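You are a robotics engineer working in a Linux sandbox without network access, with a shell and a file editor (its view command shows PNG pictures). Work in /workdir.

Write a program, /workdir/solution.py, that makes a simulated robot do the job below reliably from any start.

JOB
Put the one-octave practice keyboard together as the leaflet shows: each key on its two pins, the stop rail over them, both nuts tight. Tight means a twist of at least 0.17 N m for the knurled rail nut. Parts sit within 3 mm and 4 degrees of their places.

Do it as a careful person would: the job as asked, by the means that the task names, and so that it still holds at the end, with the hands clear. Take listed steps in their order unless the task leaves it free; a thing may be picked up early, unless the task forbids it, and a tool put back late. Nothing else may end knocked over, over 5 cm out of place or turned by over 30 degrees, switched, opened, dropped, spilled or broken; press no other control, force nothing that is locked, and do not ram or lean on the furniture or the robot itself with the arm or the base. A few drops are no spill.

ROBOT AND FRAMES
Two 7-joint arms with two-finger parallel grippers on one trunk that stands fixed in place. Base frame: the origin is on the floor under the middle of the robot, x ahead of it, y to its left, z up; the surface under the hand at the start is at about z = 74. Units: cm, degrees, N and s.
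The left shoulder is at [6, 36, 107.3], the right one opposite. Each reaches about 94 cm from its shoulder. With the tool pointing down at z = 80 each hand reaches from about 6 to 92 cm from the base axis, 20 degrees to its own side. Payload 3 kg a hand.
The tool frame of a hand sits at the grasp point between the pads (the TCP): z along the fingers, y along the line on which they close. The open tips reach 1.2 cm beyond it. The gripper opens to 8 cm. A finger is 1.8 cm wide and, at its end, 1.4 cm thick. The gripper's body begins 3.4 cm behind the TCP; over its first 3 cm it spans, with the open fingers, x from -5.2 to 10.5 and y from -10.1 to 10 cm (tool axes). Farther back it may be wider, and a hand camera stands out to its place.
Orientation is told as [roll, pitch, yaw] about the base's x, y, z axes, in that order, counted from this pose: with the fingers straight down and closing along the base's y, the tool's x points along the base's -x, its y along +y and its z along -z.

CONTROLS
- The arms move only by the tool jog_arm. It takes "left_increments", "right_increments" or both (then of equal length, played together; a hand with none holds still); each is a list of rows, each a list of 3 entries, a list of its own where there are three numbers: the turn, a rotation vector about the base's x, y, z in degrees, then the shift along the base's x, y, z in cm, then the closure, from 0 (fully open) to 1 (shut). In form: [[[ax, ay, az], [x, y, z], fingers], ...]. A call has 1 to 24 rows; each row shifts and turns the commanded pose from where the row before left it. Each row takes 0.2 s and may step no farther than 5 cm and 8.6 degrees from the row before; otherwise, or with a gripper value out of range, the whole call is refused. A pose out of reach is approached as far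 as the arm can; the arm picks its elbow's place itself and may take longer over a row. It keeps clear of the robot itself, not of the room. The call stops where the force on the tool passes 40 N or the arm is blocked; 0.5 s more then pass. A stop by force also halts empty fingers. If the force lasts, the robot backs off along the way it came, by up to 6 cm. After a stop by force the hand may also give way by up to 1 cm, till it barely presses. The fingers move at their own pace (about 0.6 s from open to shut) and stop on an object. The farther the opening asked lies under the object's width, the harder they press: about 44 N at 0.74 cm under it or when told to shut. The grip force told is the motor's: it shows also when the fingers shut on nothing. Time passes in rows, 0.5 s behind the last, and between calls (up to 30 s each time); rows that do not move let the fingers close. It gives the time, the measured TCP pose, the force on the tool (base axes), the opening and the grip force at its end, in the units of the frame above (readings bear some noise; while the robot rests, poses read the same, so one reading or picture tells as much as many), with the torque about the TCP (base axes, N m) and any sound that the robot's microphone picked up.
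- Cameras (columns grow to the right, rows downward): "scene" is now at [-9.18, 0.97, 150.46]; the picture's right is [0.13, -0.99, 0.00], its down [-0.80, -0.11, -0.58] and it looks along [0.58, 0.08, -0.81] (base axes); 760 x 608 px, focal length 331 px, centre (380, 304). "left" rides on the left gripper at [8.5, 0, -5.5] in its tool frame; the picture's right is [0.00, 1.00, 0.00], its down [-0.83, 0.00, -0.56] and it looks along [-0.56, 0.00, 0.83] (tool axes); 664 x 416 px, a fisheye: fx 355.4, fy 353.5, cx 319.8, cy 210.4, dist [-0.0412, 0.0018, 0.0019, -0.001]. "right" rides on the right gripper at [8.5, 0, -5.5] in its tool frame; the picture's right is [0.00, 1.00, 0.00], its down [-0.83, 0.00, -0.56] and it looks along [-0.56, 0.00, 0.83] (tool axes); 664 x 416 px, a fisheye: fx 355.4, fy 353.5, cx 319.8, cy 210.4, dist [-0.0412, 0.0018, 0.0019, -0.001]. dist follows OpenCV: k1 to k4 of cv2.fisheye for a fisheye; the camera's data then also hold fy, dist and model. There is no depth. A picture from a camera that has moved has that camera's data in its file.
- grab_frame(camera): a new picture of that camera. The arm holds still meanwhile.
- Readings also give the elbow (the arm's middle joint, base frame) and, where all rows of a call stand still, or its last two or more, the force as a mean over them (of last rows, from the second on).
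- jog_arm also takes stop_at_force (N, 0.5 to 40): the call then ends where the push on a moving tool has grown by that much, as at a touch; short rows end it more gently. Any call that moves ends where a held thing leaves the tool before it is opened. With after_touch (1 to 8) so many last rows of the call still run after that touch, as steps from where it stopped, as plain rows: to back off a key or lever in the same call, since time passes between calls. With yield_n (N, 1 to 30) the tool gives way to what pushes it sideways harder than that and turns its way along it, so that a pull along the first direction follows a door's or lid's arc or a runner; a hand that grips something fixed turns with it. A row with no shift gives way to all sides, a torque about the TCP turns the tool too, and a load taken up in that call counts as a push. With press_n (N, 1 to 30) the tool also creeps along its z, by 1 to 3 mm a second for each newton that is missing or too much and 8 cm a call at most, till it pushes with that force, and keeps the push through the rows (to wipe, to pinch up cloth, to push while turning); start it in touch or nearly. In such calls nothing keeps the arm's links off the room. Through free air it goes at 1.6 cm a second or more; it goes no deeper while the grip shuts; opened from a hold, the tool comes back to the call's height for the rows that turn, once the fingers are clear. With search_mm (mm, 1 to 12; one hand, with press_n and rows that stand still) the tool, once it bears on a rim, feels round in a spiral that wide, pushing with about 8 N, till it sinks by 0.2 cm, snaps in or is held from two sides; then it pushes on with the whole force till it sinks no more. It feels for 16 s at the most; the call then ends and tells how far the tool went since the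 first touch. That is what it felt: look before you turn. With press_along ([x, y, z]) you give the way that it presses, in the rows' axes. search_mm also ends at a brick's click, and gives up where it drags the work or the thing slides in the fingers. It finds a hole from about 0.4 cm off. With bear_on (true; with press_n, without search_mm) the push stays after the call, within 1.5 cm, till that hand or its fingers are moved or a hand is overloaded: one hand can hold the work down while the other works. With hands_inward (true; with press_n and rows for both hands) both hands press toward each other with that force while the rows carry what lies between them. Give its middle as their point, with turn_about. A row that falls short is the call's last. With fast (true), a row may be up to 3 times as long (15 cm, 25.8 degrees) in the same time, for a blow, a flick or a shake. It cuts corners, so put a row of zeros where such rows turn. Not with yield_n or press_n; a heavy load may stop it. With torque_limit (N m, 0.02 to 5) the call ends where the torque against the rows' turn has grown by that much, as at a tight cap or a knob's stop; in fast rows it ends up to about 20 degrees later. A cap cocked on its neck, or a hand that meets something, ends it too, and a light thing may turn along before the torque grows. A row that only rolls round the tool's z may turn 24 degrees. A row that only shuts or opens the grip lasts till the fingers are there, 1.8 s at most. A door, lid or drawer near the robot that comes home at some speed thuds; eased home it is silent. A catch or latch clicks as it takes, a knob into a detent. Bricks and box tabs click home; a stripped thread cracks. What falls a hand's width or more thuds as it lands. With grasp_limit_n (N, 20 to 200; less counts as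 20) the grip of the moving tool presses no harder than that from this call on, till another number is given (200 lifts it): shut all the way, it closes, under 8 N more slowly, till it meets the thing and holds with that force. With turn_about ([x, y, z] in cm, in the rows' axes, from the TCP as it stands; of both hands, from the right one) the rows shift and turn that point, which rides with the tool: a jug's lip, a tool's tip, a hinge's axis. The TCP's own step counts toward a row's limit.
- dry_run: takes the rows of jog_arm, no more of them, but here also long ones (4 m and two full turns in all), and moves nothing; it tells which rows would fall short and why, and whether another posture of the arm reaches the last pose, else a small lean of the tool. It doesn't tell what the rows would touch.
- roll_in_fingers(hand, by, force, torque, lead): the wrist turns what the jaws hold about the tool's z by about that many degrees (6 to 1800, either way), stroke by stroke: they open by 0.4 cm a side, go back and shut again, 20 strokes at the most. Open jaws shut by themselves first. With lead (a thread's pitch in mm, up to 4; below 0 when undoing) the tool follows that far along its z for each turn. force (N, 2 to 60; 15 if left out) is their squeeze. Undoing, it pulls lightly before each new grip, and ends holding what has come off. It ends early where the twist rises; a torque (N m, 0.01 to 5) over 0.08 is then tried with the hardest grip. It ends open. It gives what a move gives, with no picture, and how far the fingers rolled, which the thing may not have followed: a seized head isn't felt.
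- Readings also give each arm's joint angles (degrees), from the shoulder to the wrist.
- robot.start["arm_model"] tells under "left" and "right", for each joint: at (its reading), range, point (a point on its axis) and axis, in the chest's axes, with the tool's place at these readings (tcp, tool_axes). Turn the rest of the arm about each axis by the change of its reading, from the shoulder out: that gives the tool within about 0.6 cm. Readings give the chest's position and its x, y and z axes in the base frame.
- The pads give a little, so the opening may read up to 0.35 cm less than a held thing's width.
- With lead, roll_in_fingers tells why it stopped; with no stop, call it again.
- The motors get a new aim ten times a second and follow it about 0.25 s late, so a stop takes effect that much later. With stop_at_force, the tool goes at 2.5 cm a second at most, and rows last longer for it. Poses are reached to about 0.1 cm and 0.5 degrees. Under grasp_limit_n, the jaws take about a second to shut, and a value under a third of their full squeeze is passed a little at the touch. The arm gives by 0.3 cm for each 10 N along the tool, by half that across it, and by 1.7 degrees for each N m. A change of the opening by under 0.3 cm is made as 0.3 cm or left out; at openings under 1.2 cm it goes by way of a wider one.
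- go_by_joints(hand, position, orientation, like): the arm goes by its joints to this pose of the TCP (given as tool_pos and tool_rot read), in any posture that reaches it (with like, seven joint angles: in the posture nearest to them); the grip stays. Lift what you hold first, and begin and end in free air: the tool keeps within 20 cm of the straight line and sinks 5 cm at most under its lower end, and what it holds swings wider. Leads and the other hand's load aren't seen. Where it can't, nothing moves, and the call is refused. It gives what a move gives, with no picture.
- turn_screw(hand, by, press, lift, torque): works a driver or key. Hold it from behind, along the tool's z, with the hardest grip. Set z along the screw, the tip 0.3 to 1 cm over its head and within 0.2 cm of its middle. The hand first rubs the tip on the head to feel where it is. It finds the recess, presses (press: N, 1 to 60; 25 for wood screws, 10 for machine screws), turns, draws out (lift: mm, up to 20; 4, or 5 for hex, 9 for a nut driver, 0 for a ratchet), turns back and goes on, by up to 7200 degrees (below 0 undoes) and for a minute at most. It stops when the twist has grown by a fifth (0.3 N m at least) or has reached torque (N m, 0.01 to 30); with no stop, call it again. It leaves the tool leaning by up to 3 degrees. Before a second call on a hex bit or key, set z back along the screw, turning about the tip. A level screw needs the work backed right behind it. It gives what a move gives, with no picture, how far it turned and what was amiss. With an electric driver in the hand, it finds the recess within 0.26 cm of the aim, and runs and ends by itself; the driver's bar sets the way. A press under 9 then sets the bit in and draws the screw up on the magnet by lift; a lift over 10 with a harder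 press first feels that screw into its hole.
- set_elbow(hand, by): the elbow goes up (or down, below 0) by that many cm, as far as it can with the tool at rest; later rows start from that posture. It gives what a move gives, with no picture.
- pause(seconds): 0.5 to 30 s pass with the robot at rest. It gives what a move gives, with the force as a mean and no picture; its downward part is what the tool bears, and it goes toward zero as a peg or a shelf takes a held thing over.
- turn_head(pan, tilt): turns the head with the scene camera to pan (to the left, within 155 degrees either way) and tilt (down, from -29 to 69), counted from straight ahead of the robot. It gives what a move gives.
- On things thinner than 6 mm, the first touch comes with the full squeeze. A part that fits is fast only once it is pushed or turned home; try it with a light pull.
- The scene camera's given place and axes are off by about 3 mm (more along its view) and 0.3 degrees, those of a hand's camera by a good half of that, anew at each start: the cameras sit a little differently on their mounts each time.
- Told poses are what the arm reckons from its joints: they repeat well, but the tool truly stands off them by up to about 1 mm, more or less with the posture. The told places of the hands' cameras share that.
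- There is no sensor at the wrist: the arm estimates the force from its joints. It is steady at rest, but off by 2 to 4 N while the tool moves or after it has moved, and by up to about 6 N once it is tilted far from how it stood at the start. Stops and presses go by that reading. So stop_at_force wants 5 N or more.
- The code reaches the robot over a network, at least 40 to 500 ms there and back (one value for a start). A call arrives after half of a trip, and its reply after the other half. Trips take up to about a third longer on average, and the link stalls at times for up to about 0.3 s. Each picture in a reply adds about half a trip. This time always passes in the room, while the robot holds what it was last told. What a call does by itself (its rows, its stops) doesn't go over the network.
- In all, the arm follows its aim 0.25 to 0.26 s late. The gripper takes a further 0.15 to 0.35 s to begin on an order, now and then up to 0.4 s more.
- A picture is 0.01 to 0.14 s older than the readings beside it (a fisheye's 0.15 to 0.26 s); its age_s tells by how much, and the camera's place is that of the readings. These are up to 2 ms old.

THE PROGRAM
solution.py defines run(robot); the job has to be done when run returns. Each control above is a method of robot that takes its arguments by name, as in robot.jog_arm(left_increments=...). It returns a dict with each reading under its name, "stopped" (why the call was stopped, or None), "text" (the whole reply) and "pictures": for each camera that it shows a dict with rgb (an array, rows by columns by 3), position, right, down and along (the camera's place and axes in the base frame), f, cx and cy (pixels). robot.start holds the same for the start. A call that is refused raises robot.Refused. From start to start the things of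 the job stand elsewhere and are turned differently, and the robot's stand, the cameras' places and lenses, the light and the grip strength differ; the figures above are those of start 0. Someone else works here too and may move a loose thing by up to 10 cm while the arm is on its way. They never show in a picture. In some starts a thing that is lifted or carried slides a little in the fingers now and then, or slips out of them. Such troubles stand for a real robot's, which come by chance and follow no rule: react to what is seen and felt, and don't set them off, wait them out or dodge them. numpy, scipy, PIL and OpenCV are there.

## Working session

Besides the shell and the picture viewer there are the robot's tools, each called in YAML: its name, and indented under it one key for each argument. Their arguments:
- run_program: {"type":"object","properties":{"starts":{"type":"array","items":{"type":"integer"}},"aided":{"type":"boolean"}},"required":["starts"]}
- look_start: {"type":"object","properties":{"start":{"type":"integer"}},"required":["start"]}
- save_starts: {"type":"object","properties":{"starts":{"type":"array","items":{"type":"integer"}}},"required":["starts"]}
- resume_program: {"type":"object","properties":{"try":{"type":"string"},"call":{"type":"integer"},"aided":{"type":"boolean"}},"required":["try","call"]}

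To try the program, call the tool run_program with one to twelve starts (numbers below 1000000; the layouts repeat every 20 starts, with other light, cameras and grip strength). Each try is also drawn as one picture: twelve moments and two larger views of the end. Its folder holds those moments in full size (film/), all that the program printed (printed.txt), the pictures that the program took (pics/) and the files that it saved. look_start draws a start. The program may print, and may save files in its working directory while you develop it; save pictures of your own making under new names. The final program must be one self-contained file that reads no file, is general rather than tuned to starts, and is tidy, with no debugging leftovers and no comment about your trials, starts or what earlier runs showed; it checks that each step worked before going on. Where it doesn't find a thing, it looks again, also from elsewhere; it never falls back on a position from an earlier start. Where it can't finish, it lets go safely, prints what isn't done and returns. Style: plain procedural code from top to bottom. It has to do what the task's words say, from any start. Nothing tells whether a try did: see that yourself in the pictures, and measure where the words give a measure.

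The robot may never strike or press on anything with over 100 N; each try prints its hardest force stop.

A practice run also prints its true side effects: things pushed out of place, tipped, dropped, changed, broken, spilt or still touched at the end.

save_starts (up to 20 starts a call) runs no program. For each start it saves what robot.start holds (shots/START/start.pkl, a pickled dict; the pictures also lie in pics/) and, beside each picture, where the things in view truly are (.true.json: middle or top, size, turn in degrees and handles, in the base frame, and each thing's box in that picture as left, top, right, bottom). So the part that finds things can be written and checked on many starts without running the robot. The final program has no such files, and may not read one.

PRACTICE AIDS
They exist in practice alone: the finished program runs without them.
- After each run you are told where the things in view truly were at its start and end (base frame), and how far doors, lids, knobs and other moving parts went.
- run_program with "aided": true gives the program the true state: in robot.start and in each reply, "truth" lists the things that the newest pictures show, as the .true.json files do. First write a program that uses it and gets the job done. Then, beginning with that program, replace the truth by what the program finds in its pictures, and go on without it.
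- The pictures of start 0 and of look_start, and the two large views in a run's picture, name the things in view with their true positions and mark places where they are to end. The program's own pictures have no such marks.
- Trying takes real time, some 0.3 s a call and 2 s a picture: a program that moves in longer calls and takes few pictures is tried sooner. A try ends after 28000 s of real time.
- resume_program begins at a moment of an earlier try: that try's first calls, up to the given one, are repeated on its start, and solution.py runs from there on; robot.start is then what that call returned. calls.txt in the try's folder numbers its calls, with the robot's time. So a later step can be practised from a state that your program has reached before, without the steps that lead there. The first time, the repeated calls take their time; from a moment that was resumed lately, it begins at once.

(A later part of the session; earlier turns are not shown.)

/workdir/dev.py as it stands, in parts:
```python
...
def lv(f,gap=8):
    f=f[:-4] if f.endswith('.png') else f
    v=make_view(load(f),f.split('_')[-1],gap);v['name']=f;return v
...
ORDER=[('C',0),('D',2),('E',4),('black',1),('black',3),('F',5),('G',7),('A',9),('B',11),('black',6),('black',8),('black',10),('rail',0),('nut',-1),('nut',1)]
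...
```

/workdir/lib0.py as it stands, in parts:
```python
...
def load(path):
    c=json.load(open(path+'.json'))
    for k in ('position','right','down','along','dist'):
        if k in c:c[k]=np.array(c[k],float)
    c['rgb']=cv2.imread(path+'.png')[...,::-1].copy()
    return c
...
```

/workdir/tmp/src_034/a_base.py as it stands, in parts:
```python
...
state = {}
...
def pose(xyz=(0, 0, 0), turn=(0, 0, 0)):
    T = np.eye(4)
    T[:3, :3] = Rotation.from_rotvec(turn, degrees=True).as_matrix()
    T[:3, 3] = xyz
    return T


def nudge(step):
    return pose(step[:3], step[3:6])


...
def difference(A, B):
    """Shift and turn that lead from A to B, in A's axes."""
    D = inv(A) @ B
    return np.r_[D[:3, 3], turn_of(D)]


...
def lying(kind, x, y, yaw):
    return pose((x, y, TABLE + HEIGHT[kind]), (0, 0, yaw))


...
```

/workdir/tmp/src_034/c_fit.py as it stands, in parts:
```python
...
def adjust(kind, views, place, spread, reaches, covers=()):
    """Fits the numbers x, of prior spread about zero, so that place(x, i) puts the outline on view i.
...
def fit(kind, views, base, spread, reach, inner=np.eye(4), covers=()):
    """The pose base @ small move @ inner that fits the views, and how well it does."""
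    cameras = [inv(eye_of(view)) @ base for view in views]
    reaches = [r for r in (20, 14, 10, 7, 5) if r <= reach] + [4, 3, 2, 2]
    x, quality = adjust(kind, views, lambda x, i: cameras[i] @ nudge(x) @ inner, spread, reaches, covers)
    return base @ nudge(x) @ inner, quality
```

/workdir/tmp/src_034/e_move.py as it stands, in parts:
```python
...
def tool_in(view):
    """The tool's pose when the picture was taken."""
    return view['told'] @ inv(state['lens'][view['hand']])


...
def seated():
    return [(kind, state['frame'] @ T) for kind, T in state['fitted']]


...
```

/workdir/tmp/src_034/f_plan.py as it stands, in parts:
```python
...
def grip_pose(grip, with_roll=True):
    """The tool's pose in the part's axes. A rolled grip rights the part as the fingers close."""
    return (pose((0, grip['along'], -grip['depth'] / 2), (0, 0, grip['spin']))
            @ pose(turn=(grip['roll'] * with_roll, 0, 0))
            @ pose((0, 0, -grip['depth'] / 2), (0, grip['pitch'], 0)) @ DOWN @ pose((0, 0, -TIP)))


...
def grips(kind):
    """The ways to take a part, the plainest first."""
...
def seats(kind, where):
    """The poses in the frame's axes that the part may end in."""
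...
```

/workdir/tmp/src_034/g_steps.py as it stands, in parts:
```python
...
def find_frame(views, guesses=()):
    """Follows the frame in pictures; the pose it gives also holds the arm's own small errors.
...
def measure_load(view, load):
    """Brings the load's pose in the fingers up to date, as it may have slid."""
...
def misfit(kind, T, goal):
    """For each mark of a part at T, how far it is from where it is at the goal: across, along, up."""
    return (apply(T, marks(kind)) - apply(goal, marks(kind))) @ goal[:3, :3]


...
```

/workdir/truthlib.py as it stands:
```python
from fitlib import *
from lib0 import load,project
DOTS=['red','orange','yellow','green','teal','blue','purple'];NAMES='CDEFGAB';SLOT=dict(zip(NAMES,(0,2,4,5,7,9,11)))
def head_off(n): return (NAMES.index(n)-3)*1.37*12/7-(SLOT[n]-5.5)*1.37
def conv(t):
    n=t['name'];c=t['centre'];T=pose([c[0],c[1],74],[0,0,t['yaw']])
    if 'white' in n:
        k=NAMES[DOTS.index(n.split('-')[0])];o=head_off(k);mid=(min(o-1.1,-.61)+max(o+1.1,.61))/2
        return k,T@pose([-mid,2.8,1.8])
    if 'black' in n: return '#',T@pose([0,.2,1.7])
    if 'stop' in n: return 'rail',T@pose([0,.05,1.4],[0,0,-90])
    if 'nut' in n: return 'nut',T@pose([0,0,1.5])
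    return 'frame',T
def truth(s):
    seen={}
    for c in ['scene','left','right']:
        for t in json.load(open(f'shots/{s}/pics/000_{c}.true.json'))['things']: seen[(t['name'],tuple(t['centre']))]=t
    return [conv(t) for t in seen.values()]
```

```bash
cd /workdir && ls runs/034_start102 && ls runs/034_start102/pics | wc -l && ls runs/034_start102/pics | sed -n 1,3p && cat mv.py && head -3 runs/034_start102/calls.txt && awk '$2>900 && $2<1200' runs/034_start102/calls.txt | head -5
```

```text
calls.txt
film
film.png
pics
printed.txt
solution.py
728
000_left.json
000_left.png
000_right.json
from dev import *
# mv.py scale run:n ...: pictures with the best fits drawn
sc=float(sys.argv[1]);ims=[];C={}
for a in sys.argv[2:]:
    run,n=a.split(':');run='runs/'+run;n=int(n)
    if run not in C:C[run]=fits(run)
    fs=[f for f in C[run] if f['n']==n and f['kind']!='frame'];best={}
    for f in fs:
        if f['kind'] not in best or f['q']>best[f['kind']]['q']:best[f['kind']]=f
    v=fview(run,fs[0]) if fs else lv(pics(run)[n])
    im=overlay(v,[(f['kind'],f['T'],f['covers']) for f in best.values()],sc);cv2.putText(im,a[-12:],(5,20),0,.6,(0,255,255),2);ims.append(im)
c=1 if sc>1.4 else 2 if sc>.8 else 3
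while len(ims)%c: ims.append(0*ims[0])
cv2.imwrite('tmp/m.png',np.vstack([np.hstack(ims[i:i+c]) for i in range(0,len(ims),c)]))
1 2.2 s jog_arm
2 4.1 s jog_arm
3 4.2 s grab_frame
547 900.2 s jog_arm
548 901.3 s jog_arm
549 902.3 s jog_arm
550 903.4 s jog_arm
551 906.0 s jog_arm
```

View /workdir/runs/034_start102/film.png

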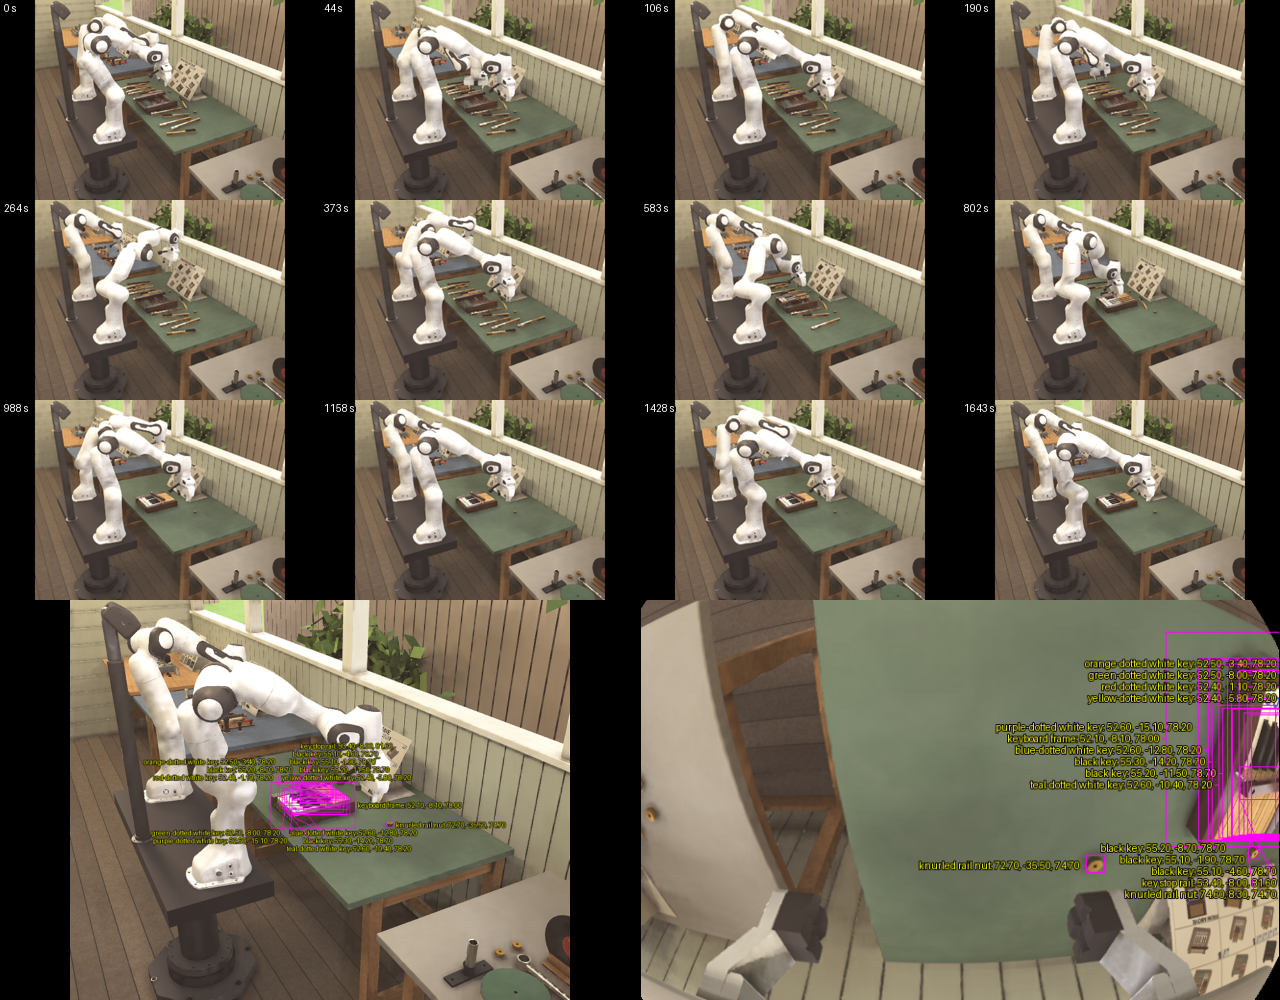

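```bash
cd /workdir && awk '$2>775 && $2<880' runs/034_start102/calls.txt | awk '{printf "%s:%s:%s ", $1,$2,substr($4,1,4)}'; echo; python - <<'E'
import json,glob,os
fs=sorted(glob.glob('/workdir/runs/034_start102/pics/*.json'))
j=json.load(open(fs[10]));print(j.keys())
calls=[l.split() for l in open('/workdir/runs/034_start102/calls.txt') if l[0].isdigit()]
g=[c for c in calls if c[3]=='grab_frame']
fs=[f for f in fs if not os.path.basename(f).startswith('000')]
print(len(g),len(fs))
for c,f in zip(g,fs):
    if 775<float(c[1])<880: print(c[0],c[1],os.path.basename(f),[round(x,2) for x in json.load(open(f))['position']])
E
```

```text
460:776.7:jog_ 461:776.9:grab 462:778.7:jog_ 463:781.4:jog_ 464:781.5:grab 465:782.6:jog_ 466:784.5:jog_ 467:786.5:jog_ 468:788.0:jog_ 469:789.4:jog_ 470:789.6:grab 471:791.5:jog_ 472:791.7:grab 473:793.4:jog_ 474:793.6:grab 475:796.3:jog_ 476:796.5:grab 477:798.6:jog_ 478:800.5:jog_ 479:801.9:jog_ 480:802.0:grab 481:805.9:jog_ 482:807.1:set_ 483:809.8:jog_ 484:809.9:grab 485:811.2:jog_ 486:813.9:jog_ 487:814.0:grab 488:815.2:jog_ 489:817.0:jog_ 490:819.0:jog_ 491:820.5:jog_ 492:821.9:jog_ 493:822.0:grab 494:825.4:jog_ 495:825.5:grab 496:827.3:jog_ 497:827.5:grab 498:828.6:jog_ 499:831.3:jog_ 500:831.4:grab 501:833.3:jog_ 502:835.1:jog_ 503:837.0:jog_ 504:837.2:grab 505:839.8:jog_ 506:839.9:grab 507:841.7:jog_ 508:844.4:jog_ 509:844.5:grab 510:845.7:jog_ 511:847.5:jog_ 512:849.6:jog_ 513:851.0:jog_ 514:852.4:jog_ 515:852.6:grab 516:855.3:jog_ 517:855.5:grab 518:857.2:jog_ 519:857.4:grab 520:858.5:jog_ 521:859.5:jog_ 522:860.6:jog_ 523:863.2:jog_ 524:863.4:grab 525:865.5:jog_ 526:867.3:jog_ 527:869.1:jog_ 528:869.3:grab 529:874.3:jog_ 530:877.5:jog_ 531:877.7:grab 532:879.6:jog_ 
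dict_keys(['position', 'right', 'down', 'along', 'f', 'cx', 'cy', 'fy', 'dist', 'model', 'age_s'])
361 361
461 776.9 455_right.json [54.39, -47.72, 90.45]
464 781.5 458_right.json [54.46, -47.91, 83.91]
470 789.6 464_right.json [54.44, -47.85, 90.41]
472 791.7 466_right.json [49.93, -10.09, 90.79]
474 793.6 468_right.json [50.03, -10.08, 87.46]
476 796.5 472_right.json [49.96, -10.04, 85.33]
480 802.0 476_right.json [38.91, -10.21, 92.72]
484 809.9 480_left.json [49.23, 19.81, 90.56]
487 814.0 483_left.json [49.33, 19.86, 83.86]
493 822.0 489_left.json [49.35, 19.7, 90.49]
495 825.5 491_left.json [49.86, -12.88, 90.78]
497 827.5 493_left.json [49.88, -12.7, 87.47]
500 831.4 498_left.json [49.91, -12.91, 85.37]
504 837.2 502_left.json [38.83, -13.06, 92.8]
506 839.9 506_right.json [51.13, -24.1, 90.74]
509 844.5 509_right.json [51.05, -24.15, 84.09]
515 852.6 515_right.json [51.06, -24.11, 90.47]
517 855.5 517_right.json [50.04, -15.62, 90.89]
519 857.4 519_right.json [50.07, -15.45, 87.67]
524 863.4 521_right.json [50.1, -15.48, 85.56]
528 869.3 526_right.json [38.96, -15.73, 92.98]
531 877.7 530_left.json [47.38, 29.76, 90.51]
```

```bash
cd /workdir && python - <<'E'
import json,glob,os
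fs=sorted(glob.glob('/workdir/runs/034_start102/pics/*.json'))
calls=[l.split() for l in open('/workdir/runs/034_start102/calls.txt') if l[0].isdigit()]
g=[c for c in calls if c[3]=='grab_frame']
fs=[f for f in fs if not os.path.basename(f).startswith('000')]
for c,f in zip(g,fs):
    if 875<float(c[1])<965: print(c[0],c[1],os.path.basename(f),[round(x,2) for x in json.load(open(f))['position']])
E
```

```text
531 877.7 530_left.json [47.38, 29.76, 90.51]
534 882.4 533_left.json [47.35, 29.76, 83.89]
540 890.6 539_left.json [47.39, 29.91, 90.44]
542 895.1 541_left.json [49.76, -8.76, 90.64]
544 897.0 543_left.json [49.73, -8.65, 87.36]
552 906.2 546_left.json [49.65, -8.73, 85.21]
556 911.5 550_left.json [45.35, -8.79, 92.83]
561 925.5 552_left.json [53.24, 13.69, 90.64]
564 929.9 556_left.json [53.34, 13.78, 84.09]
570 938.1 562_left.json [53.32, 13.81, 90.54]
572 942.4 564_left.json [49.8, -11.55, 90.67]
574 944.3 566_left.json [49.83, -11.46, 87.4]
581 951.4 571_left.json [49.87, -11.45, 85.44]
585 955.1 575_left.json [45.44, -11.42, 93.0]
592 961.8 578_right.json [68.23, -33.29, 90.47]
```

```bash
cd /workdir && cat > lp.py <<'E'
import json,glob,os,sys
run='/workdir/runs/'+sys.argv[1];a,b=map(float,sys.argv[2:4])
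fs=sorted(glob.glob(run+'/pics/*.json'))
calls=[l.split() for l in open(run+'/calls.txt') if l[0].isdigit()]
g=[c for c in calls if c[3]=='grab_frame']
fs=[f for f in fs if not os.path.basename(f).startswith('000')]
for c,f in zip(g,fs):
    if a<float(c[1])<b: print(c[0],c[1],os.path.basename(f)[:-5],[round(x,2) for x in json.load(open(f))['position']])
E
python lp.py 034_start102 965 1110
```

```text
597 969.4 581_right [69.45, -29.72, 84.08]
599 970.9 588_right [69.4, -29.61, 90.45]
601 972.4 590_right [66.82, -13.94, 92.03]
603 973.9 592_right [66.94, -13.91, 88.74]
605 975.4 600_right [66.91, -13.87, 86.6]
607 976.9 604_right [67.05, -13.71, 92.91]
609 980.5 609_left [70.49, 39.88, 90.04]
611 983.2 612_left [70.29, 39.77, 83.55]
613 985.1 619_left [70.26, 39.82, 90.57]
615 987.7 621_left [50.62, 4.53, 90.4]
618 994.2 623_left [55.49, 4.54, 90.54]
620 996.6 630_left [52.99, 4.75, 88.57]
622 998.5 634_left [52.96, 4.53, 88.45]
624 1001.1 641_left [52.88, 4.18, 88.79]
627 1011.5 646_left [53.06, 3.87, 94.28]
629 1014.7 648_left [55.43, 5.94, 96.3]
631 1017.2 650_left [50.48, 1.8, 93.33]
633 1020.4 652_left [52.98, 3.92, 94.24]
635 1023.0 654_left [55.58, 5.91, 96.33]
638 1030.6 656_left [50.54, 1.7, 93.36]
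640 1033.3 658_left [45.96, 20.01, 117.08]
642 1035.7 660_left [48.04, 44.02, 116.93]
644 1038.9 662_left [62.05, 45.99, 117.0]
646 1041.6 665_left [59.88, 18.99, 117.05]
650 1057.3 668_right [45.94, -19.97, 117.08]
652 1059.8 670_right [48.1, -44.14, 117.01]
654 1061.7 672_right [61.96, -45.92, 117.02]
656 1064.1 674_right [60.07, -19.07, 117.01]
659 1070.6 677_left [40.05, 7.96, 113.98]
661 1073.3 679_left [40.03, 33.87, 112.03]
663 1075.3 681_left [53.99, 56.02, 111.96]
665 1077.9 683_left [65.97, 34.13, 114.07]
668 1089.2 685_left [58.0, 3.99, 115.98]
670 1091.8 688_right [40.01, -8.07, 113.94]
672 1094.3 690_right [40.14, -34.07, 112.01]
674 1096.9 692_right [54.02, -55.97, 112.11]
676 1099.6 694_right [66.08, -33.95, 114.06]
679 1107.2 697_right [58.0, -4.04, 115.97]
681 1109.9 701_left [46.04, 19.93, 117.05]
```

```bash
cd /workdir && python - <<'E'
import cv2,numpy as np
ns=['619','623','630','634','641','646']
ims=[]
for n in ns:
    im=cv2.imread(f'runs/034_start102/pics/{n}_left.png');cv2.putText(im,n,(5,20),0,.6,(0,255,255),2);ims.append(im)
cv2.imwrite('tmp/m.png',np.vstack([np.hstack(ims[i:i+2]) for i in (0,2,4)]))
E
sed -n '610,630p' runs/034_start102/calls.txt | tr '\n' ';'
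```

```text
610 983.0 s jog_arm;611 983.2 s grab_frame;612 984.9 s jog_arm;613 985.1 s grab_frame;614 987.5 s jog_arm;615 987.7 s grab_frame;616 991.1 s jog_arm;617 994.0 s jog_arm;618 994.2 s grab_frame;619 996.5 s jog_arm;620 996.6 s grab_frame;621 998.3 s jog_arm;622 998.5 s grab_frame;623 1001.0 s jog_arm;624 1001.1 s grab_frame;625 1008.0 s jog_arm;626 1011.4 s jog_arm;627 1011.5 s grab_frame;628 1014.6 s jog_arm;629 1014.7 s grab_frame;630 1017.1 s jog_arm;
```

View /workdir/tmp/m.png

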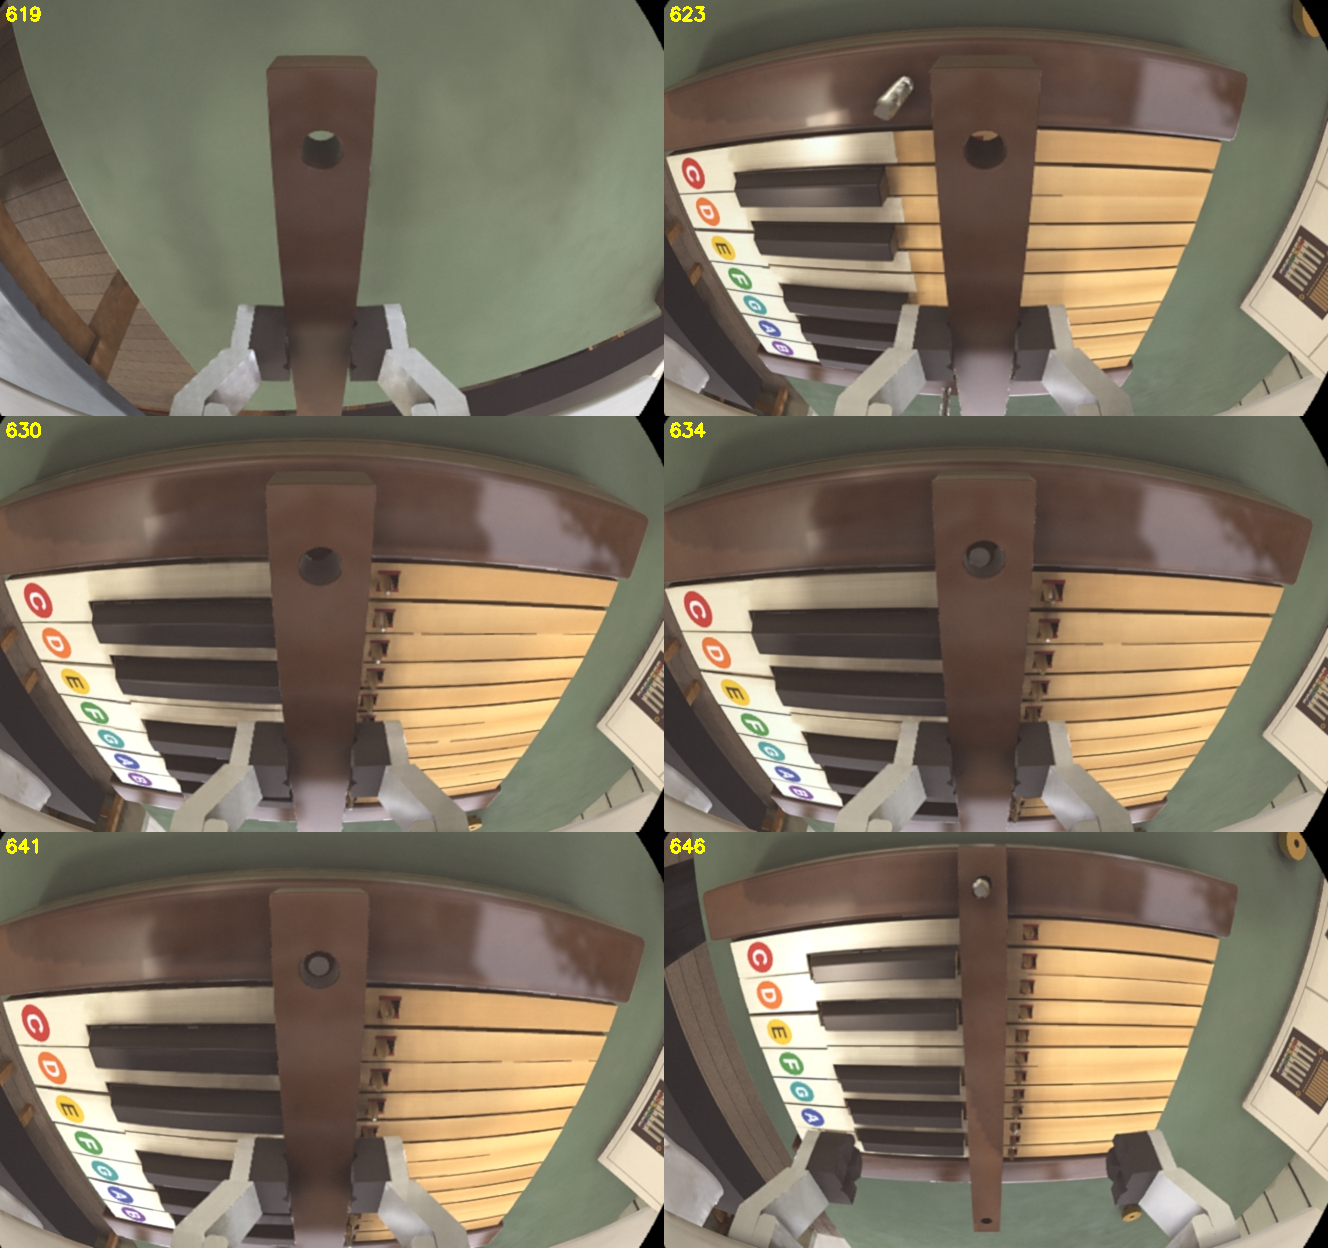

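```bash
cd /workdir && cat dev.py | head -40; python - <<'E'
import cv2,numpy as np
ims=[]
for n,(x,y) in [('630',(320,370)),('634',(320,370)),('641',(320,370)),('646',(320,350)),('648',(290,330)),('650',(370,350))]:
    im=cv2.imread(f'runs/034_start102/pics/{n}_left.png');y=min(y,416-60);im=cv2.resize(im[y-60:y+60,x-80:x+80],None,fx=2.8,fy=2.8,interpolation=cv2.INTER_CUBIC);cv2.putText(im,n,(5,20),0,.6,(0,255,255),2);ims.append(im)
cv2.imwrite('tmp/m.png',np.vstack([np.hstack(ims[i:i+3]) for i in (0,3)]))
E
```

```text
import sys,glob,json,pickle,time,os
sys.path.insert(0,'/workdir')
import numpy as np,cv2
def build(extra=()):
    fs=sorted(glob.glob('/workdir/src/[a-y]_*.py'))+list(extra)
    return ''.join(open(f).read() for f in fs)
exec(compile(build(),'built','exec'))
import types as _ty
_m=_ty.ModuleType('fallenmod');_m.Fallen=Fallen;sys.modules['fallenmod']=_m;Fallen.__module__='fallenmod'
from lib0 import load
from truthlib import truth
np.set_printoptions(precision=2,suppress=True,linewidth=170)
_d=pickle.load(open('/workdir/shots/0/start.pkl','rb'))
def _tool(r,h):
    T=np.eye(4);T[:3,:3]=Rotation.from_euler('xyz',r[h+'_tool_rot'],degrees=True).as_matrix();T[:3,3]=r[h+'_tool_pos'];return T@DOWN
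state['mount']={h:np.eye(4) for h in SIDE}
state['lens']={h:inv(_tool(_d,h))@camera_pose(_d['pictures'][h]) for h in SIDE}
def lv(f,gap=8):
    f=f[:-4] if f.endswith('.png') else f
    v=make_view(load(f),f.split('_')[-1],gap);v['name']=f;return v
def survey_views(d): return [lv(f) for f in sorted(glob.glob(d+'/pics/0*_*t.png')) if '000_' not in f][:8]
def note(*a): pass
ORDER=[('C',0),('D',2),('E',4),('black',1),('black',3),('F',5),('G',7),('A',9),('B',11),('black',6),('black',8),('black',10),('rail',0),('nut',-1),('nut',1)]
state['fitted']=[];state['blocked']=[]
def fits(run):
    out=[]
    with open(run+'/fits.pkl','rb') as f:
        while True:
            try: out.append(pickle.load(f))
            except EOFError: return out
def pics(run): return [None]+[f for f in sorted(glob.glob(run+'/pics/*_*t.png'),key=lambda f:int(os.path.basename(f).split('_')[0])) if '/000_' not in f]
def fview(run,f):
    state['fitted']=f['fitted'];state['mount']=f['mount'];state['lens']=f['lens'];return lv(pics(run)[f['n']],f['gap'])
def overlay(v,items,sc=2,gamma=.7):
    im=cv2.resize((255*(v['rgb'][...,::-1]/255)**gamma).astype(np.uint8),None,fx=sc,fy=sc,interpolation=cv2.INTER_CUBIC)
    for kind,Tw,covers in items:
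        T=inv(eye_of(v))@Tw;e=seen_edges(v,outline(kind),T,kind,covers)
        if len(e)==0: continue
        f,n,c=find_edges(v,e,T,2);uv=pixels(v,apply(T,e[:,:3]));m=((uv-f)*n).sum(1)
        for p,mm,cc in zip(uv,m,c):
```

View /workdir/tmp/m.png

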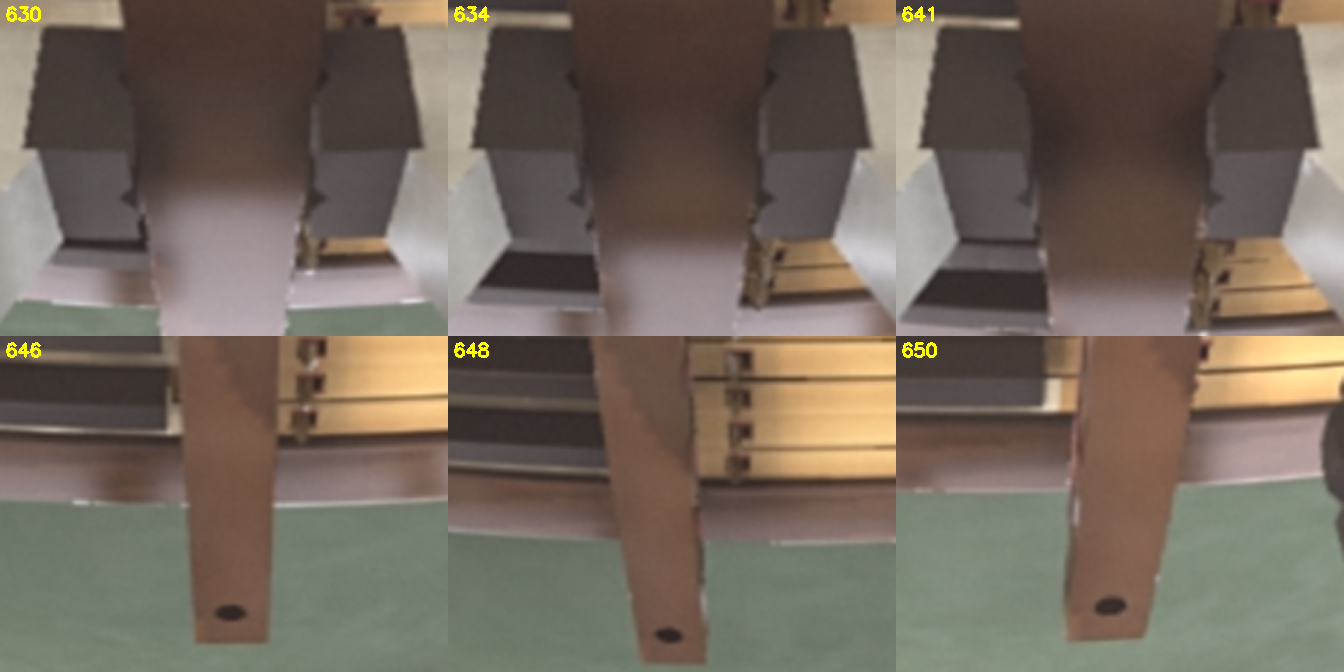

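```bash
cd /workdir && cat > t30.py <<'E'
from dev import *
R='runs/034_start102/pics/'
names=sorted(glob.glob(R+'*_left.png'),key=lambda f:int(os.path.basename(f).split('_')[0]))
lens=state['lens']
# calibration pictures of the left hand: the five after the survey
print([os.path.basename(n)[:3] for n in names[:16]])
views=[lv(n) for n in names[5:10]]
frame=lying('frame',52.1,-8.0,-89)
def place(x,i): return inv(views[i]['told']@nudge(x[3:9])@nudge(x[9+6*i:]))@frame@pose((*x[:2],0),(0,0,x[2]))
spread=[0.5,0.5,1.5]+[0.2,0.2,0.3,0.2,0.2,0.2]+[0.04,0.04,0.04,0.05,0.05,0.05]*5
x,q=adjust('frame',views,place,spread,(14,10,7,5,4,3,2,2));print(x[:9],q)
state['mount']['left']=nudge(x[3:9]);state['frame']=frame@pose((*x[:2],0),(0,0,x[2]))
state['fitted']=[(k,seats(k,w)[0]) for k,w in ORDER[:12]]
pickle.dump((state['mount'],state['frame']),open('tmp/c102.pkl','wb'))
def note(*a): print(*a)
best=None
v=lv(R+'619_left',1.71)
for g in grips('rail')[:40]:
    if g['roll'] or g['pitch']: continue
    T,q=fit('rail',[v],tool_in(v),(0.4,0.1,0.15,0.5,2,0.5),7,inv(grip_pose(g)))
    if not best or q>best[0]+.02: best=q,g,inv(tool_in(v))@T
print(best[:2]);load=dict(kind='rail',grip=best[1],held=best[2],quality=1)
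vs=[lv(R+n+'_left',1.71) for n in('621','623')]
for v in vs: measure_load(v,load)
F=find_frame(vs)
seat=min(seats('rail',0),key=lambda s:norm(difference(F@s,tool_in(v)@load['held'])[3:]))
for n in('630','634','641'):
    v=lv(R+n+'_left',1.71);before=tool_in(v)@load['held'];T=measure_load(v,load)
    print(n,'as held',misfit('rail',before,F@seat).ravel(),'measured',misfit('rail',T,F@seat).ravel())
    for p in(0,3,-3):
        T2,q=fit('rail',[v],tool_in(v),(0.4,0.1,0.15,0.5,2,0.5),7,pose(turn=(0,p,0))@load['held']);print('    free',p,round(q,2),misfit('rail',T2,F@seat).ravel())
    T3,q=fit('frame',[v],F,(0.15,0.15,0.05,0.06,0.06,0.4),5,covers=seated());print('    frame',round(q,2),difference(F,T3))
vs=[lv(R+n+'_left') for n in('646','648','650')]
T3,q=fit('frame',vs,F,(0.15,0.15,0.05,0.06,0.06,0.4),5,covers=seated());print('    frame',round(q,2),difference(F,T3))
for s in(1,-1):
    T,q=fit('rail',vs,T3@seat@pose((0,0,1.6),(8.2*s,0,0)),(.4,.3,.4,2,3,2),14);print(round(q,2),misfit('rail',T,T3@seat).ravel(),difference(T3@seat,T))
E
python t30.py
```

```text
['000', '003', '006', '008', '010', '025', '028', '030', '033', '035', '040', '044', '052', '055', '057', '059']
[ 0.05  0.05  0.23  0.06  0.    0.11 -0.05 -0.15 -0.07] 0.9313593539703903
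(np.float64(1.0), {'along': -4, 'spin': 90, 'roll': 0, 'pitch': 0, 'depth': 0.95, 'opening': 2.7800000000000002, 'cost': 0.0})
630 as held [-0.1  -0.02  2.36 -0.08 -0.04  3.21] measured [-0.09 -0.01  2.36 -0.08 -0.03  3.21]
    free 0 0.0 [-0.09 -0.01  2.36 -0.08 -0.03  3.21]
    free 3 0.89 [-0.09 -0.05  2.37 -0.09 -0.06  2.81]
    free -3 0.0 [-0.1   0.08  2.08 -0.07  0.02  3.69]
    frame 1.0 [ 0.06 -0.09  0.02 -0.    0.02 -0.39]
634 as held [-0.09 -0.08  2.12 -0.07 -0.08  2.18] measured [-0.09 -0.06  1.88 -0.11 -0.08  2.8 ]
    free 0 0.67 [-0.09 -0.06  1.88 -0.11 -0.08  2.91]
    free 3 1.0 [-0.09 -0.09  1.88 -0.11 -0.09  2.44]
    free -3 0.0 [-0.09  0.05  1.59 -0.11 -0.04  3.46]
    frame 1.0 [ 0.05 -0.09  0.02 -0.    0.01 -0.35]
641 as held [-0.03 -0.05  2.11 -0.23 -0.05  2.14] measured [-0.03 -0.08  2.06 -0.22 -0.08  2.18]
    free 0 0.0 [-0.02 -0.07  1.98 -0.23 -0.08  2.61]
    free 3 0.63 [-0.03 -0.09  2.01 -0.22 -0.09  1.88]
    free -3 0.0 [-0.03 -0.    1.76 -0.22 -0.04  3.07]
    frame 1.0 [ 0.05 -0.04  0.    0.    0.   -0.35]
    frame 0.59 [ 0.02 -0.05 -0.02  0.01  0.04 -0.29]
0.93 [-0.07 -0.03  0.51 -0.35 -0.17  2.83] [-0.21 -0.26  1.66  6.74 -0.24  0.8 ]
0.03 [-0.21 -0.05  2.58 -0.22 -0.1   1.16] [-0.22  0.03  1.87 -4.13 -0.25  0.03]
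```

```bash
cd /workdir && python - <<'E'
s=open('t30.py').read()
s=s.replace("def note(*a): print(*a)\n","")
s=s.replace("    for p in(0,3,-3):\n","    print('    q',load['quality']);keep=v['load'];v['load']=[]\n    for p in(0,2,4,-2,-4):\n").replace("    T3,q=fit('frame',[v]","    v['load']=keep\n    T3,q=fit('frame',[v]")
open('t30.py','w').write(s)
E
python t30.py | tail -n +4
```

```text
630 as held [-0.1  -0.02  2.36 -0.08 -0.04  3.21] measured [-0.09 -0.01  2.36 -0.08 -0.03  3.21]
    q 0.9473684210526315
    free 0 0.89 [-0.09 -0.01  2.36 -0.09 -0.03  3.22]
    free 2 0.89 [-0.09 -0.03  2.37 -0.08 -0.04  3.12]
    free 4 0.89 [-0.09 -0.03  2.38 -0.08 -0.05  3.06]
    free -2 0.95 [-0.09 -0.    2.35 -0.08 -0.03  3.3 ]
    free -4 0.95 [-0.09  0.01  2.34 -0.09 -0.02  3.39]
    frame 1.0 [ 0.06 -0.09  0.02 -0.    0.02 -0.39]
634 as held [-0.09 -0.08  2.12 -0.07 -0.08  2.18] measured [-0.09 -0.06  1.88 -0.11 -0.08  2.8 ]
    q 1.0
    free 0 1.0 [-0.09 -0.05  1.87 -0.11 -0.07  2.92]
    free 2 1.0 [-0.09 -0.06  1.88 -0.11 -0.08  2.85]
    free 4 1.0 [-0.09 -0.07  1.89 -0.11 -0.09  2.74]
    free -2 1.0 [-0.09 -0.04  1.87 -0.11 -0.07  3.  ]
    free -4 1.0 [-0.09 -0.03  1.86 -0.1  -0.07  3.11]
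    frame 1.0 [ 0.05 -0.09  0.02 -0.    0.01 -0.35]
641 as held [-0.03 -0.05  2.11 -0.23 -0.05  2.14] measured [-0.03 -0.08  2.06 -0.22 -0.08  2.18]
    q 0.631578947368421
    free 0 1.0 [-0.02  0.02  1.84 -0.24 -0.01  2.83]
    free 2 1.0 [-0.02 -0.    1.85 -0.25 -0.02  2.64]
    free 4 1.0 [-0.02 -0.01  1.86 -0.25 -0.03  2.51]
    free -2 1.0 [-0.02  0.03  1.83 -0.24 -0.01  2.94]
    free -4 1.0 [-0.02  0.03  1.82 -0.25 -0.    3.02]
    frame 1.0 [ 0.05 -0.04  0.    0.    0.   -0.35]
    frame 0.59 [ 0.02 -0.05 -0.02  0.01  0.04 -0.29]
0.93 [-0.07 -0.03  0.51 -0.35 -0.17  2.83] [-0.21 -0.26  1.66  6.74 -0.24  0.8 ]
0.03 [-0.21 -0.05  2.58 -0.22 -0.1   1.16] [-0.22  0.03  1.87 -4.13 -0.25  0.03]
```

```bash
cd /workdir && python - <<'E'
import json,glob,os,collections
for run in ('034_start105','034_start104'):
    fs=sorted(glob.glob(f'runs/{run}/pics/*t.json'),key=lambda f:int(os.path.basename(f).split('_')[0]))
    out=[]
    for f in fs:
        p=json.load(open(f))['position'];out.append((os.path.basename(f)[:-5],[round(x,1) for x in p]))
    if run.endswith('105'):
        low=[o for o in out if o[1][2]<87.2 and abs(o[1][1]-3.5)<9 and abs(o[1][0]-54)<10]
        print(' '.join('%s%s:%s,%s,%s'%(n[:3],n[4],*p) for n,p in low))
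    else:
        print(' '.join('%s%s:%s,%s,%s'%(n[:3],n[4],*p) for n,p in out[-62:] if p[2]<100))
E
```

```text
061l:51.9,11.0,85.5 110r:52.1,8.2,85.3 138l:52.1,5.5,85.4 163l:52.0,9.6,85.6 191r:51.9,6.8,85.1 307r:52.1,1.3,85.3 331l:52.0,-1.4,85.4 364r:52.4,-4.1,85.7 387r:51.9,2.7,85.2 411r:50.2,-0.1,85.2 432l:50.2,-2.7,87.0 435l:50.2,-2.7,86.7 440l:50.2,-2.8,87.0 444l:50.3,-2.7,86.7 448l:50.2,-2.7,87.0 453l:50.3,-2.8,86.7 457l:50.2,-2.7,87.0 462l:50.1,-2.7,86.7 466l:50.2,-2.8,87.0 468l:50.2,-2.7,86.7 472l:50.2,-2.7,87.0 479l:50.2,-2.6,86.7 483l:50.2,-2.8,87.0 493l:50.2,-2.8,86.7 497l:50.2,-2.7,87.0 500l:50.2,-2.6,86.6 504l:50.2,-2.7,87.0 513l:50.4,-2.6,86.7 517l:50.2,-2.8,87.0 520l:50.2,-2.9,86.6 524l:50.2,-2.7,87.0 527l:50.1,-2.8,86.6 531l:50.1,-2.8,86.9 535l:50.0,-2.6,86.6 539l:50.1,-2.8,86.9 544l:50.1,-2.5,86.6 548l:50.1,-2.6,86.9 553l:50.2,-2.5,86.6 594l:50.2,-2.7,86.9 600l:50.2,-2.7,86.7 604l:50.3,-2.6,87.0 606l:50.3,-2.6,86.7 610l:50.2,-2.6,87.1 614l:50.3,-2.7,86.7 618l:50.2,-2.7,87.0 622l:50.1,-2.7,86.6 626l:50.3,-2.7,87.0 629l:50.2,-2.7,86.7 633l:50.2,-2.7,87.0 638l:50.1,-2.7,86.7 642l:50.2,-2.7,86.9 645l:50.1,-2.7,86.6 649l:50.1,-2.7,87.0 653l:50.3,-2.6,86.6 657l:50.2,-2.6,87.0 663l:50.3,-2.6,86.6 667l:50.2,-2.6,86.9 670l:50.3,-2.8,86.6 674l:50.2,-2.7,87.0 677l:50.1,-2.8,86.6 682l:50.2,-2.6,86.9 687l:50.0,-2.6,86.6 691l:50.2,-2.7,87.0 695l:50.0,-2.5,86.6 699l:50.2,-2.7,87.0 703l:50.2,-2.5,86.6 750l:52.9,-2.7,85.3
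411l:81.6,60.8,90.0 415l:56.6,59.5,83.6 422l:56.5,59.6,90.5 425l:65.0,26.5,90.4 427l:60.0,26.5,90.5 431l:62.5,26.7,88.7 433l:62.5,26.4,88.5 438l:62.6,25.4,94.3 442r:76.8,-17.9,87.7 445r:76.3,-18.3,81.1 451r:76.9,-17.9,88.1 453r:42.4,-11.1,87.8 461l:45.0,-12.1,90.1 464l:45.1,-12.0,83.6 470l:45.1,-12.1,90.4 472l:62.7,15.3,90.4 474l:62.7,15.2,89.6 479l:62.8,15.3,89.2 481l:62.8,15.3,90.4 483l:62.6,15.3,89.5 485l:62.6,15.3,88.5 488l:62.4,32.3,88.4 492l:62.7,32.2,88.0 496l:66.4,31.5,87.8 499l:67.6,30.6,87.9 502l:67.9,30.5,87.9 506l:62.5,15.4,95.8 510l:85.9,10.0,90.4 513l:88.2,10.5,83.7 519l:85.7,10.2,90.5 547l:86.7,8.0,91.2 574l:72.1,18.9,90.3 577l:72.1,19.0,83.6 584l:72.0,18.9,90.5 586l:62.6,12.7,90.4 588l:62.6,12.6,89.7 592l:62.7,12.6,89.3 594l:62.7,12.6,90.5 596l:62.5,12.6,89.8 600l:62.6,12.6,88.7 603l:62.7,12.6,88.4 606l:62.7,12.6,87.9 610l:62.8,12.5,87.9 613l:64.0,12.4,87.9 616l:64.4,12.5,87.8 619l:62.6,12.6,95.8
```

```bash
cd /workdir && python - <<'E'
import cv2,numpy as np
ims=[]
for r,n in [('105','432_left'),('105','435_left'),('105','600_left'),('105','750_left'),('104','519_left'),('104','513_left')]:
    im=cv2.imread(f'runs/034_start{r}/pics/{n}.png');cv2.putText(im,r+' '+n,(5,20),0,.6,(0,255,255),2);ims.append(im)
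cv2.imwrite('tmp/m.png',np.vstack([np.hstack(ims[i:i+2]) for i in (0,2,4)]))
E
```

```text
(no output)
```

View /workdir/tmp/m.png

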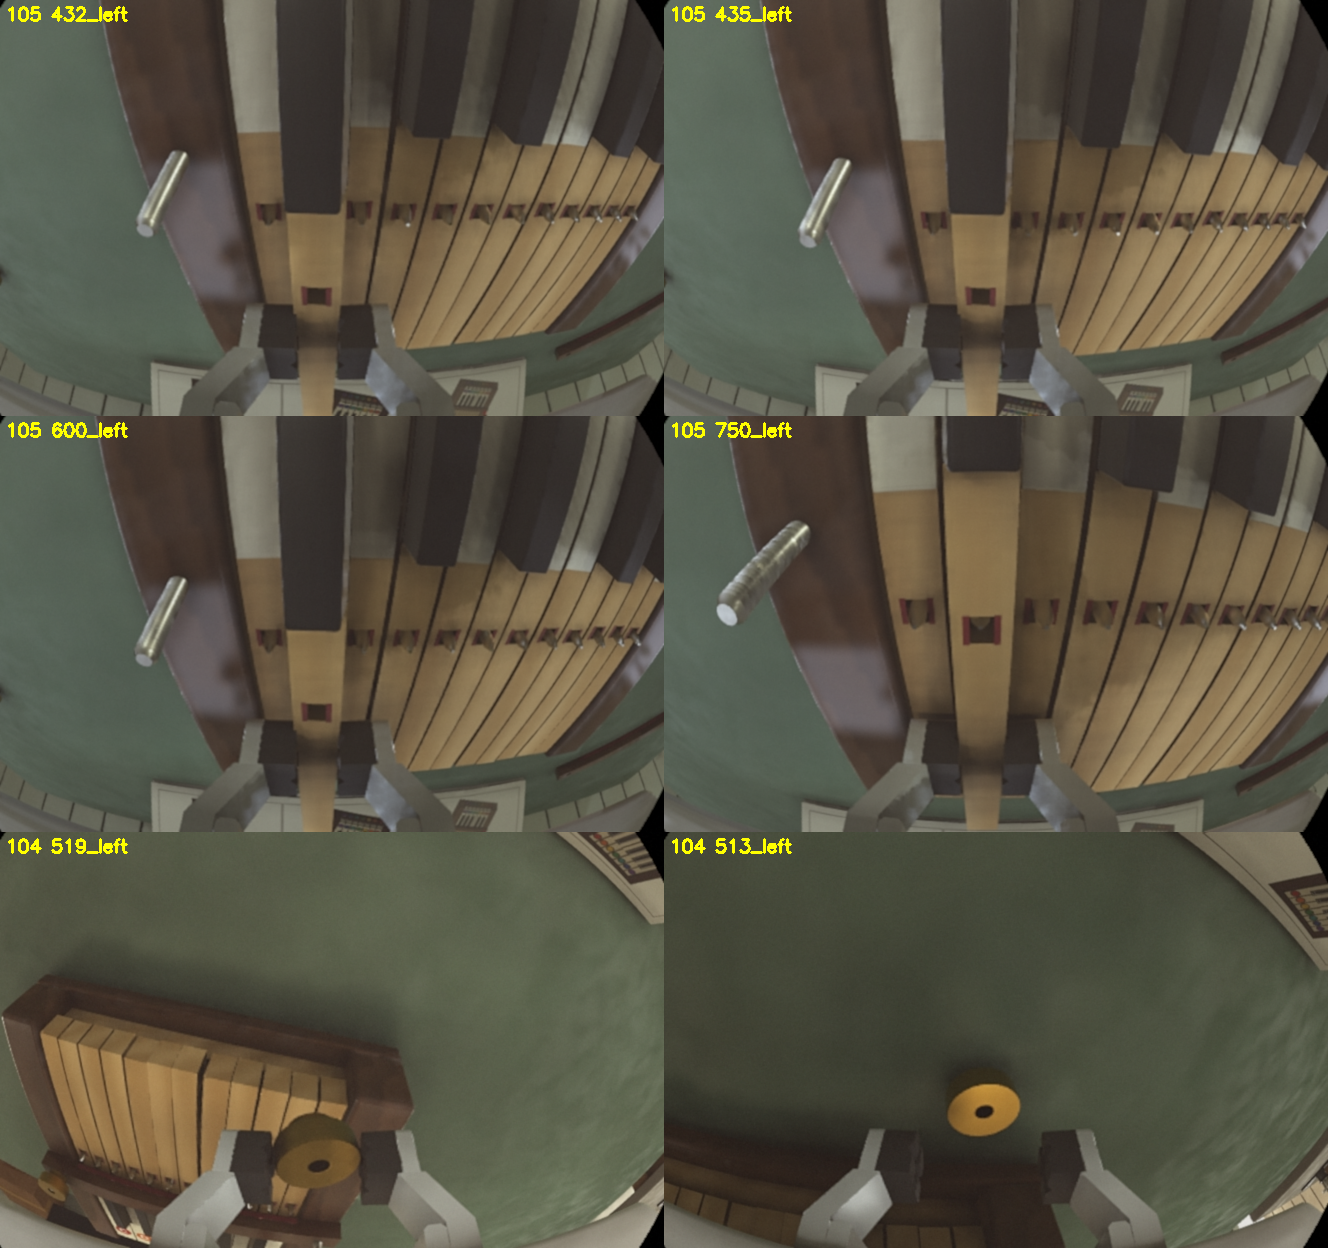

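```bash
cd /workdir && python lp.py 034_start105 0 2000 | grep -E " (428|430|432|435|440)_left"; python lp.py 034_start105 0 2000 | grep -A1 -B1 " 432_left"; awk '$1>=425 && $1<=450' runs/034_start105/calls.txt | tr '\n' ';'
```

```text
382 610.8 428_left [76.99, 0.49, 90.53]
384 614.8 430_left [50.29, -2.72, 90.32]
386 616.9 432_left [50.24, -2.68, 86.96]
389 620.0 435_left [50.22, -2.67, 86.71]
393 624.1 440_left [50.21, -2.81, 87.04]
384 614.8 430_left [50.29, -2.72, 90.32]
386 616.9 432_left [50.24, -2.68, 86.96]
389 620.0 435_left [50.22, -2.67, 86.71]
425 656.7 s grab_frame;426 658.0 s jog_arm;427 659.1 s jog_arm;428 660.3 s jog_arm;429 661.4 s jog_arm;430 662.9 s jog_arm;431 663.1 s grab_frame;432 664.8 s jog_arm;433 665.0 s grab_frame;434 666.9 s jog_arm;435 667.1 s grab_frame;436 668.4 s jog_arm;437 669.5 s jog_arm;438 670.7 s jog_arm;439 671.8 s jog_arm;440 672.9 s jog_arm;441 674.1 s jog_arm;442 675.2 s jog_arm;443 676.3 s jog_arm;444 677.9 s jog_arm;445 678.1 s grab_frame;446 679.8 s jog_arm;447 680.0 s grab_frame;448 681.9 s jog_arm;449 682.1 s grab_frame;450 683.3 s jog_arm;
```

```bash
cd /workdir && cat > solution.py <<'E'
def run(robot):
    def go(dz, n, **more):
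        r = robot.jog_arm(left_increments=[[[0, 0, 0], [0, 0, dz], 1]] * n + [[[0, 0, 0], [0, 0, 0], 1]], **more)
        print(dz, n, more, r['left_tool_pos'], r['left_wrist_force'], r['left_torque'], (r['stopped'] or '')[:150])
        return r
    r = robot.start
    z0 = r['left_tool_pos'][2]
    print(r['left_tool_pos'], r['left_wrist_force'], r['left_joint angles'])
    r = go(-0.25, 8, stop_at_force=6)
    r = go(-0.25, 3, stop_at_force=6)
    r = go((z0 + 2 - r['left_tool_pos'][2]) / 3, 3)
    r = go(-2 / 3, 3)
    r = go(-0.25, 8, stop_at_force=8)
    robot.grab_frame(camera='left')
E
```

```text
(no output)
```

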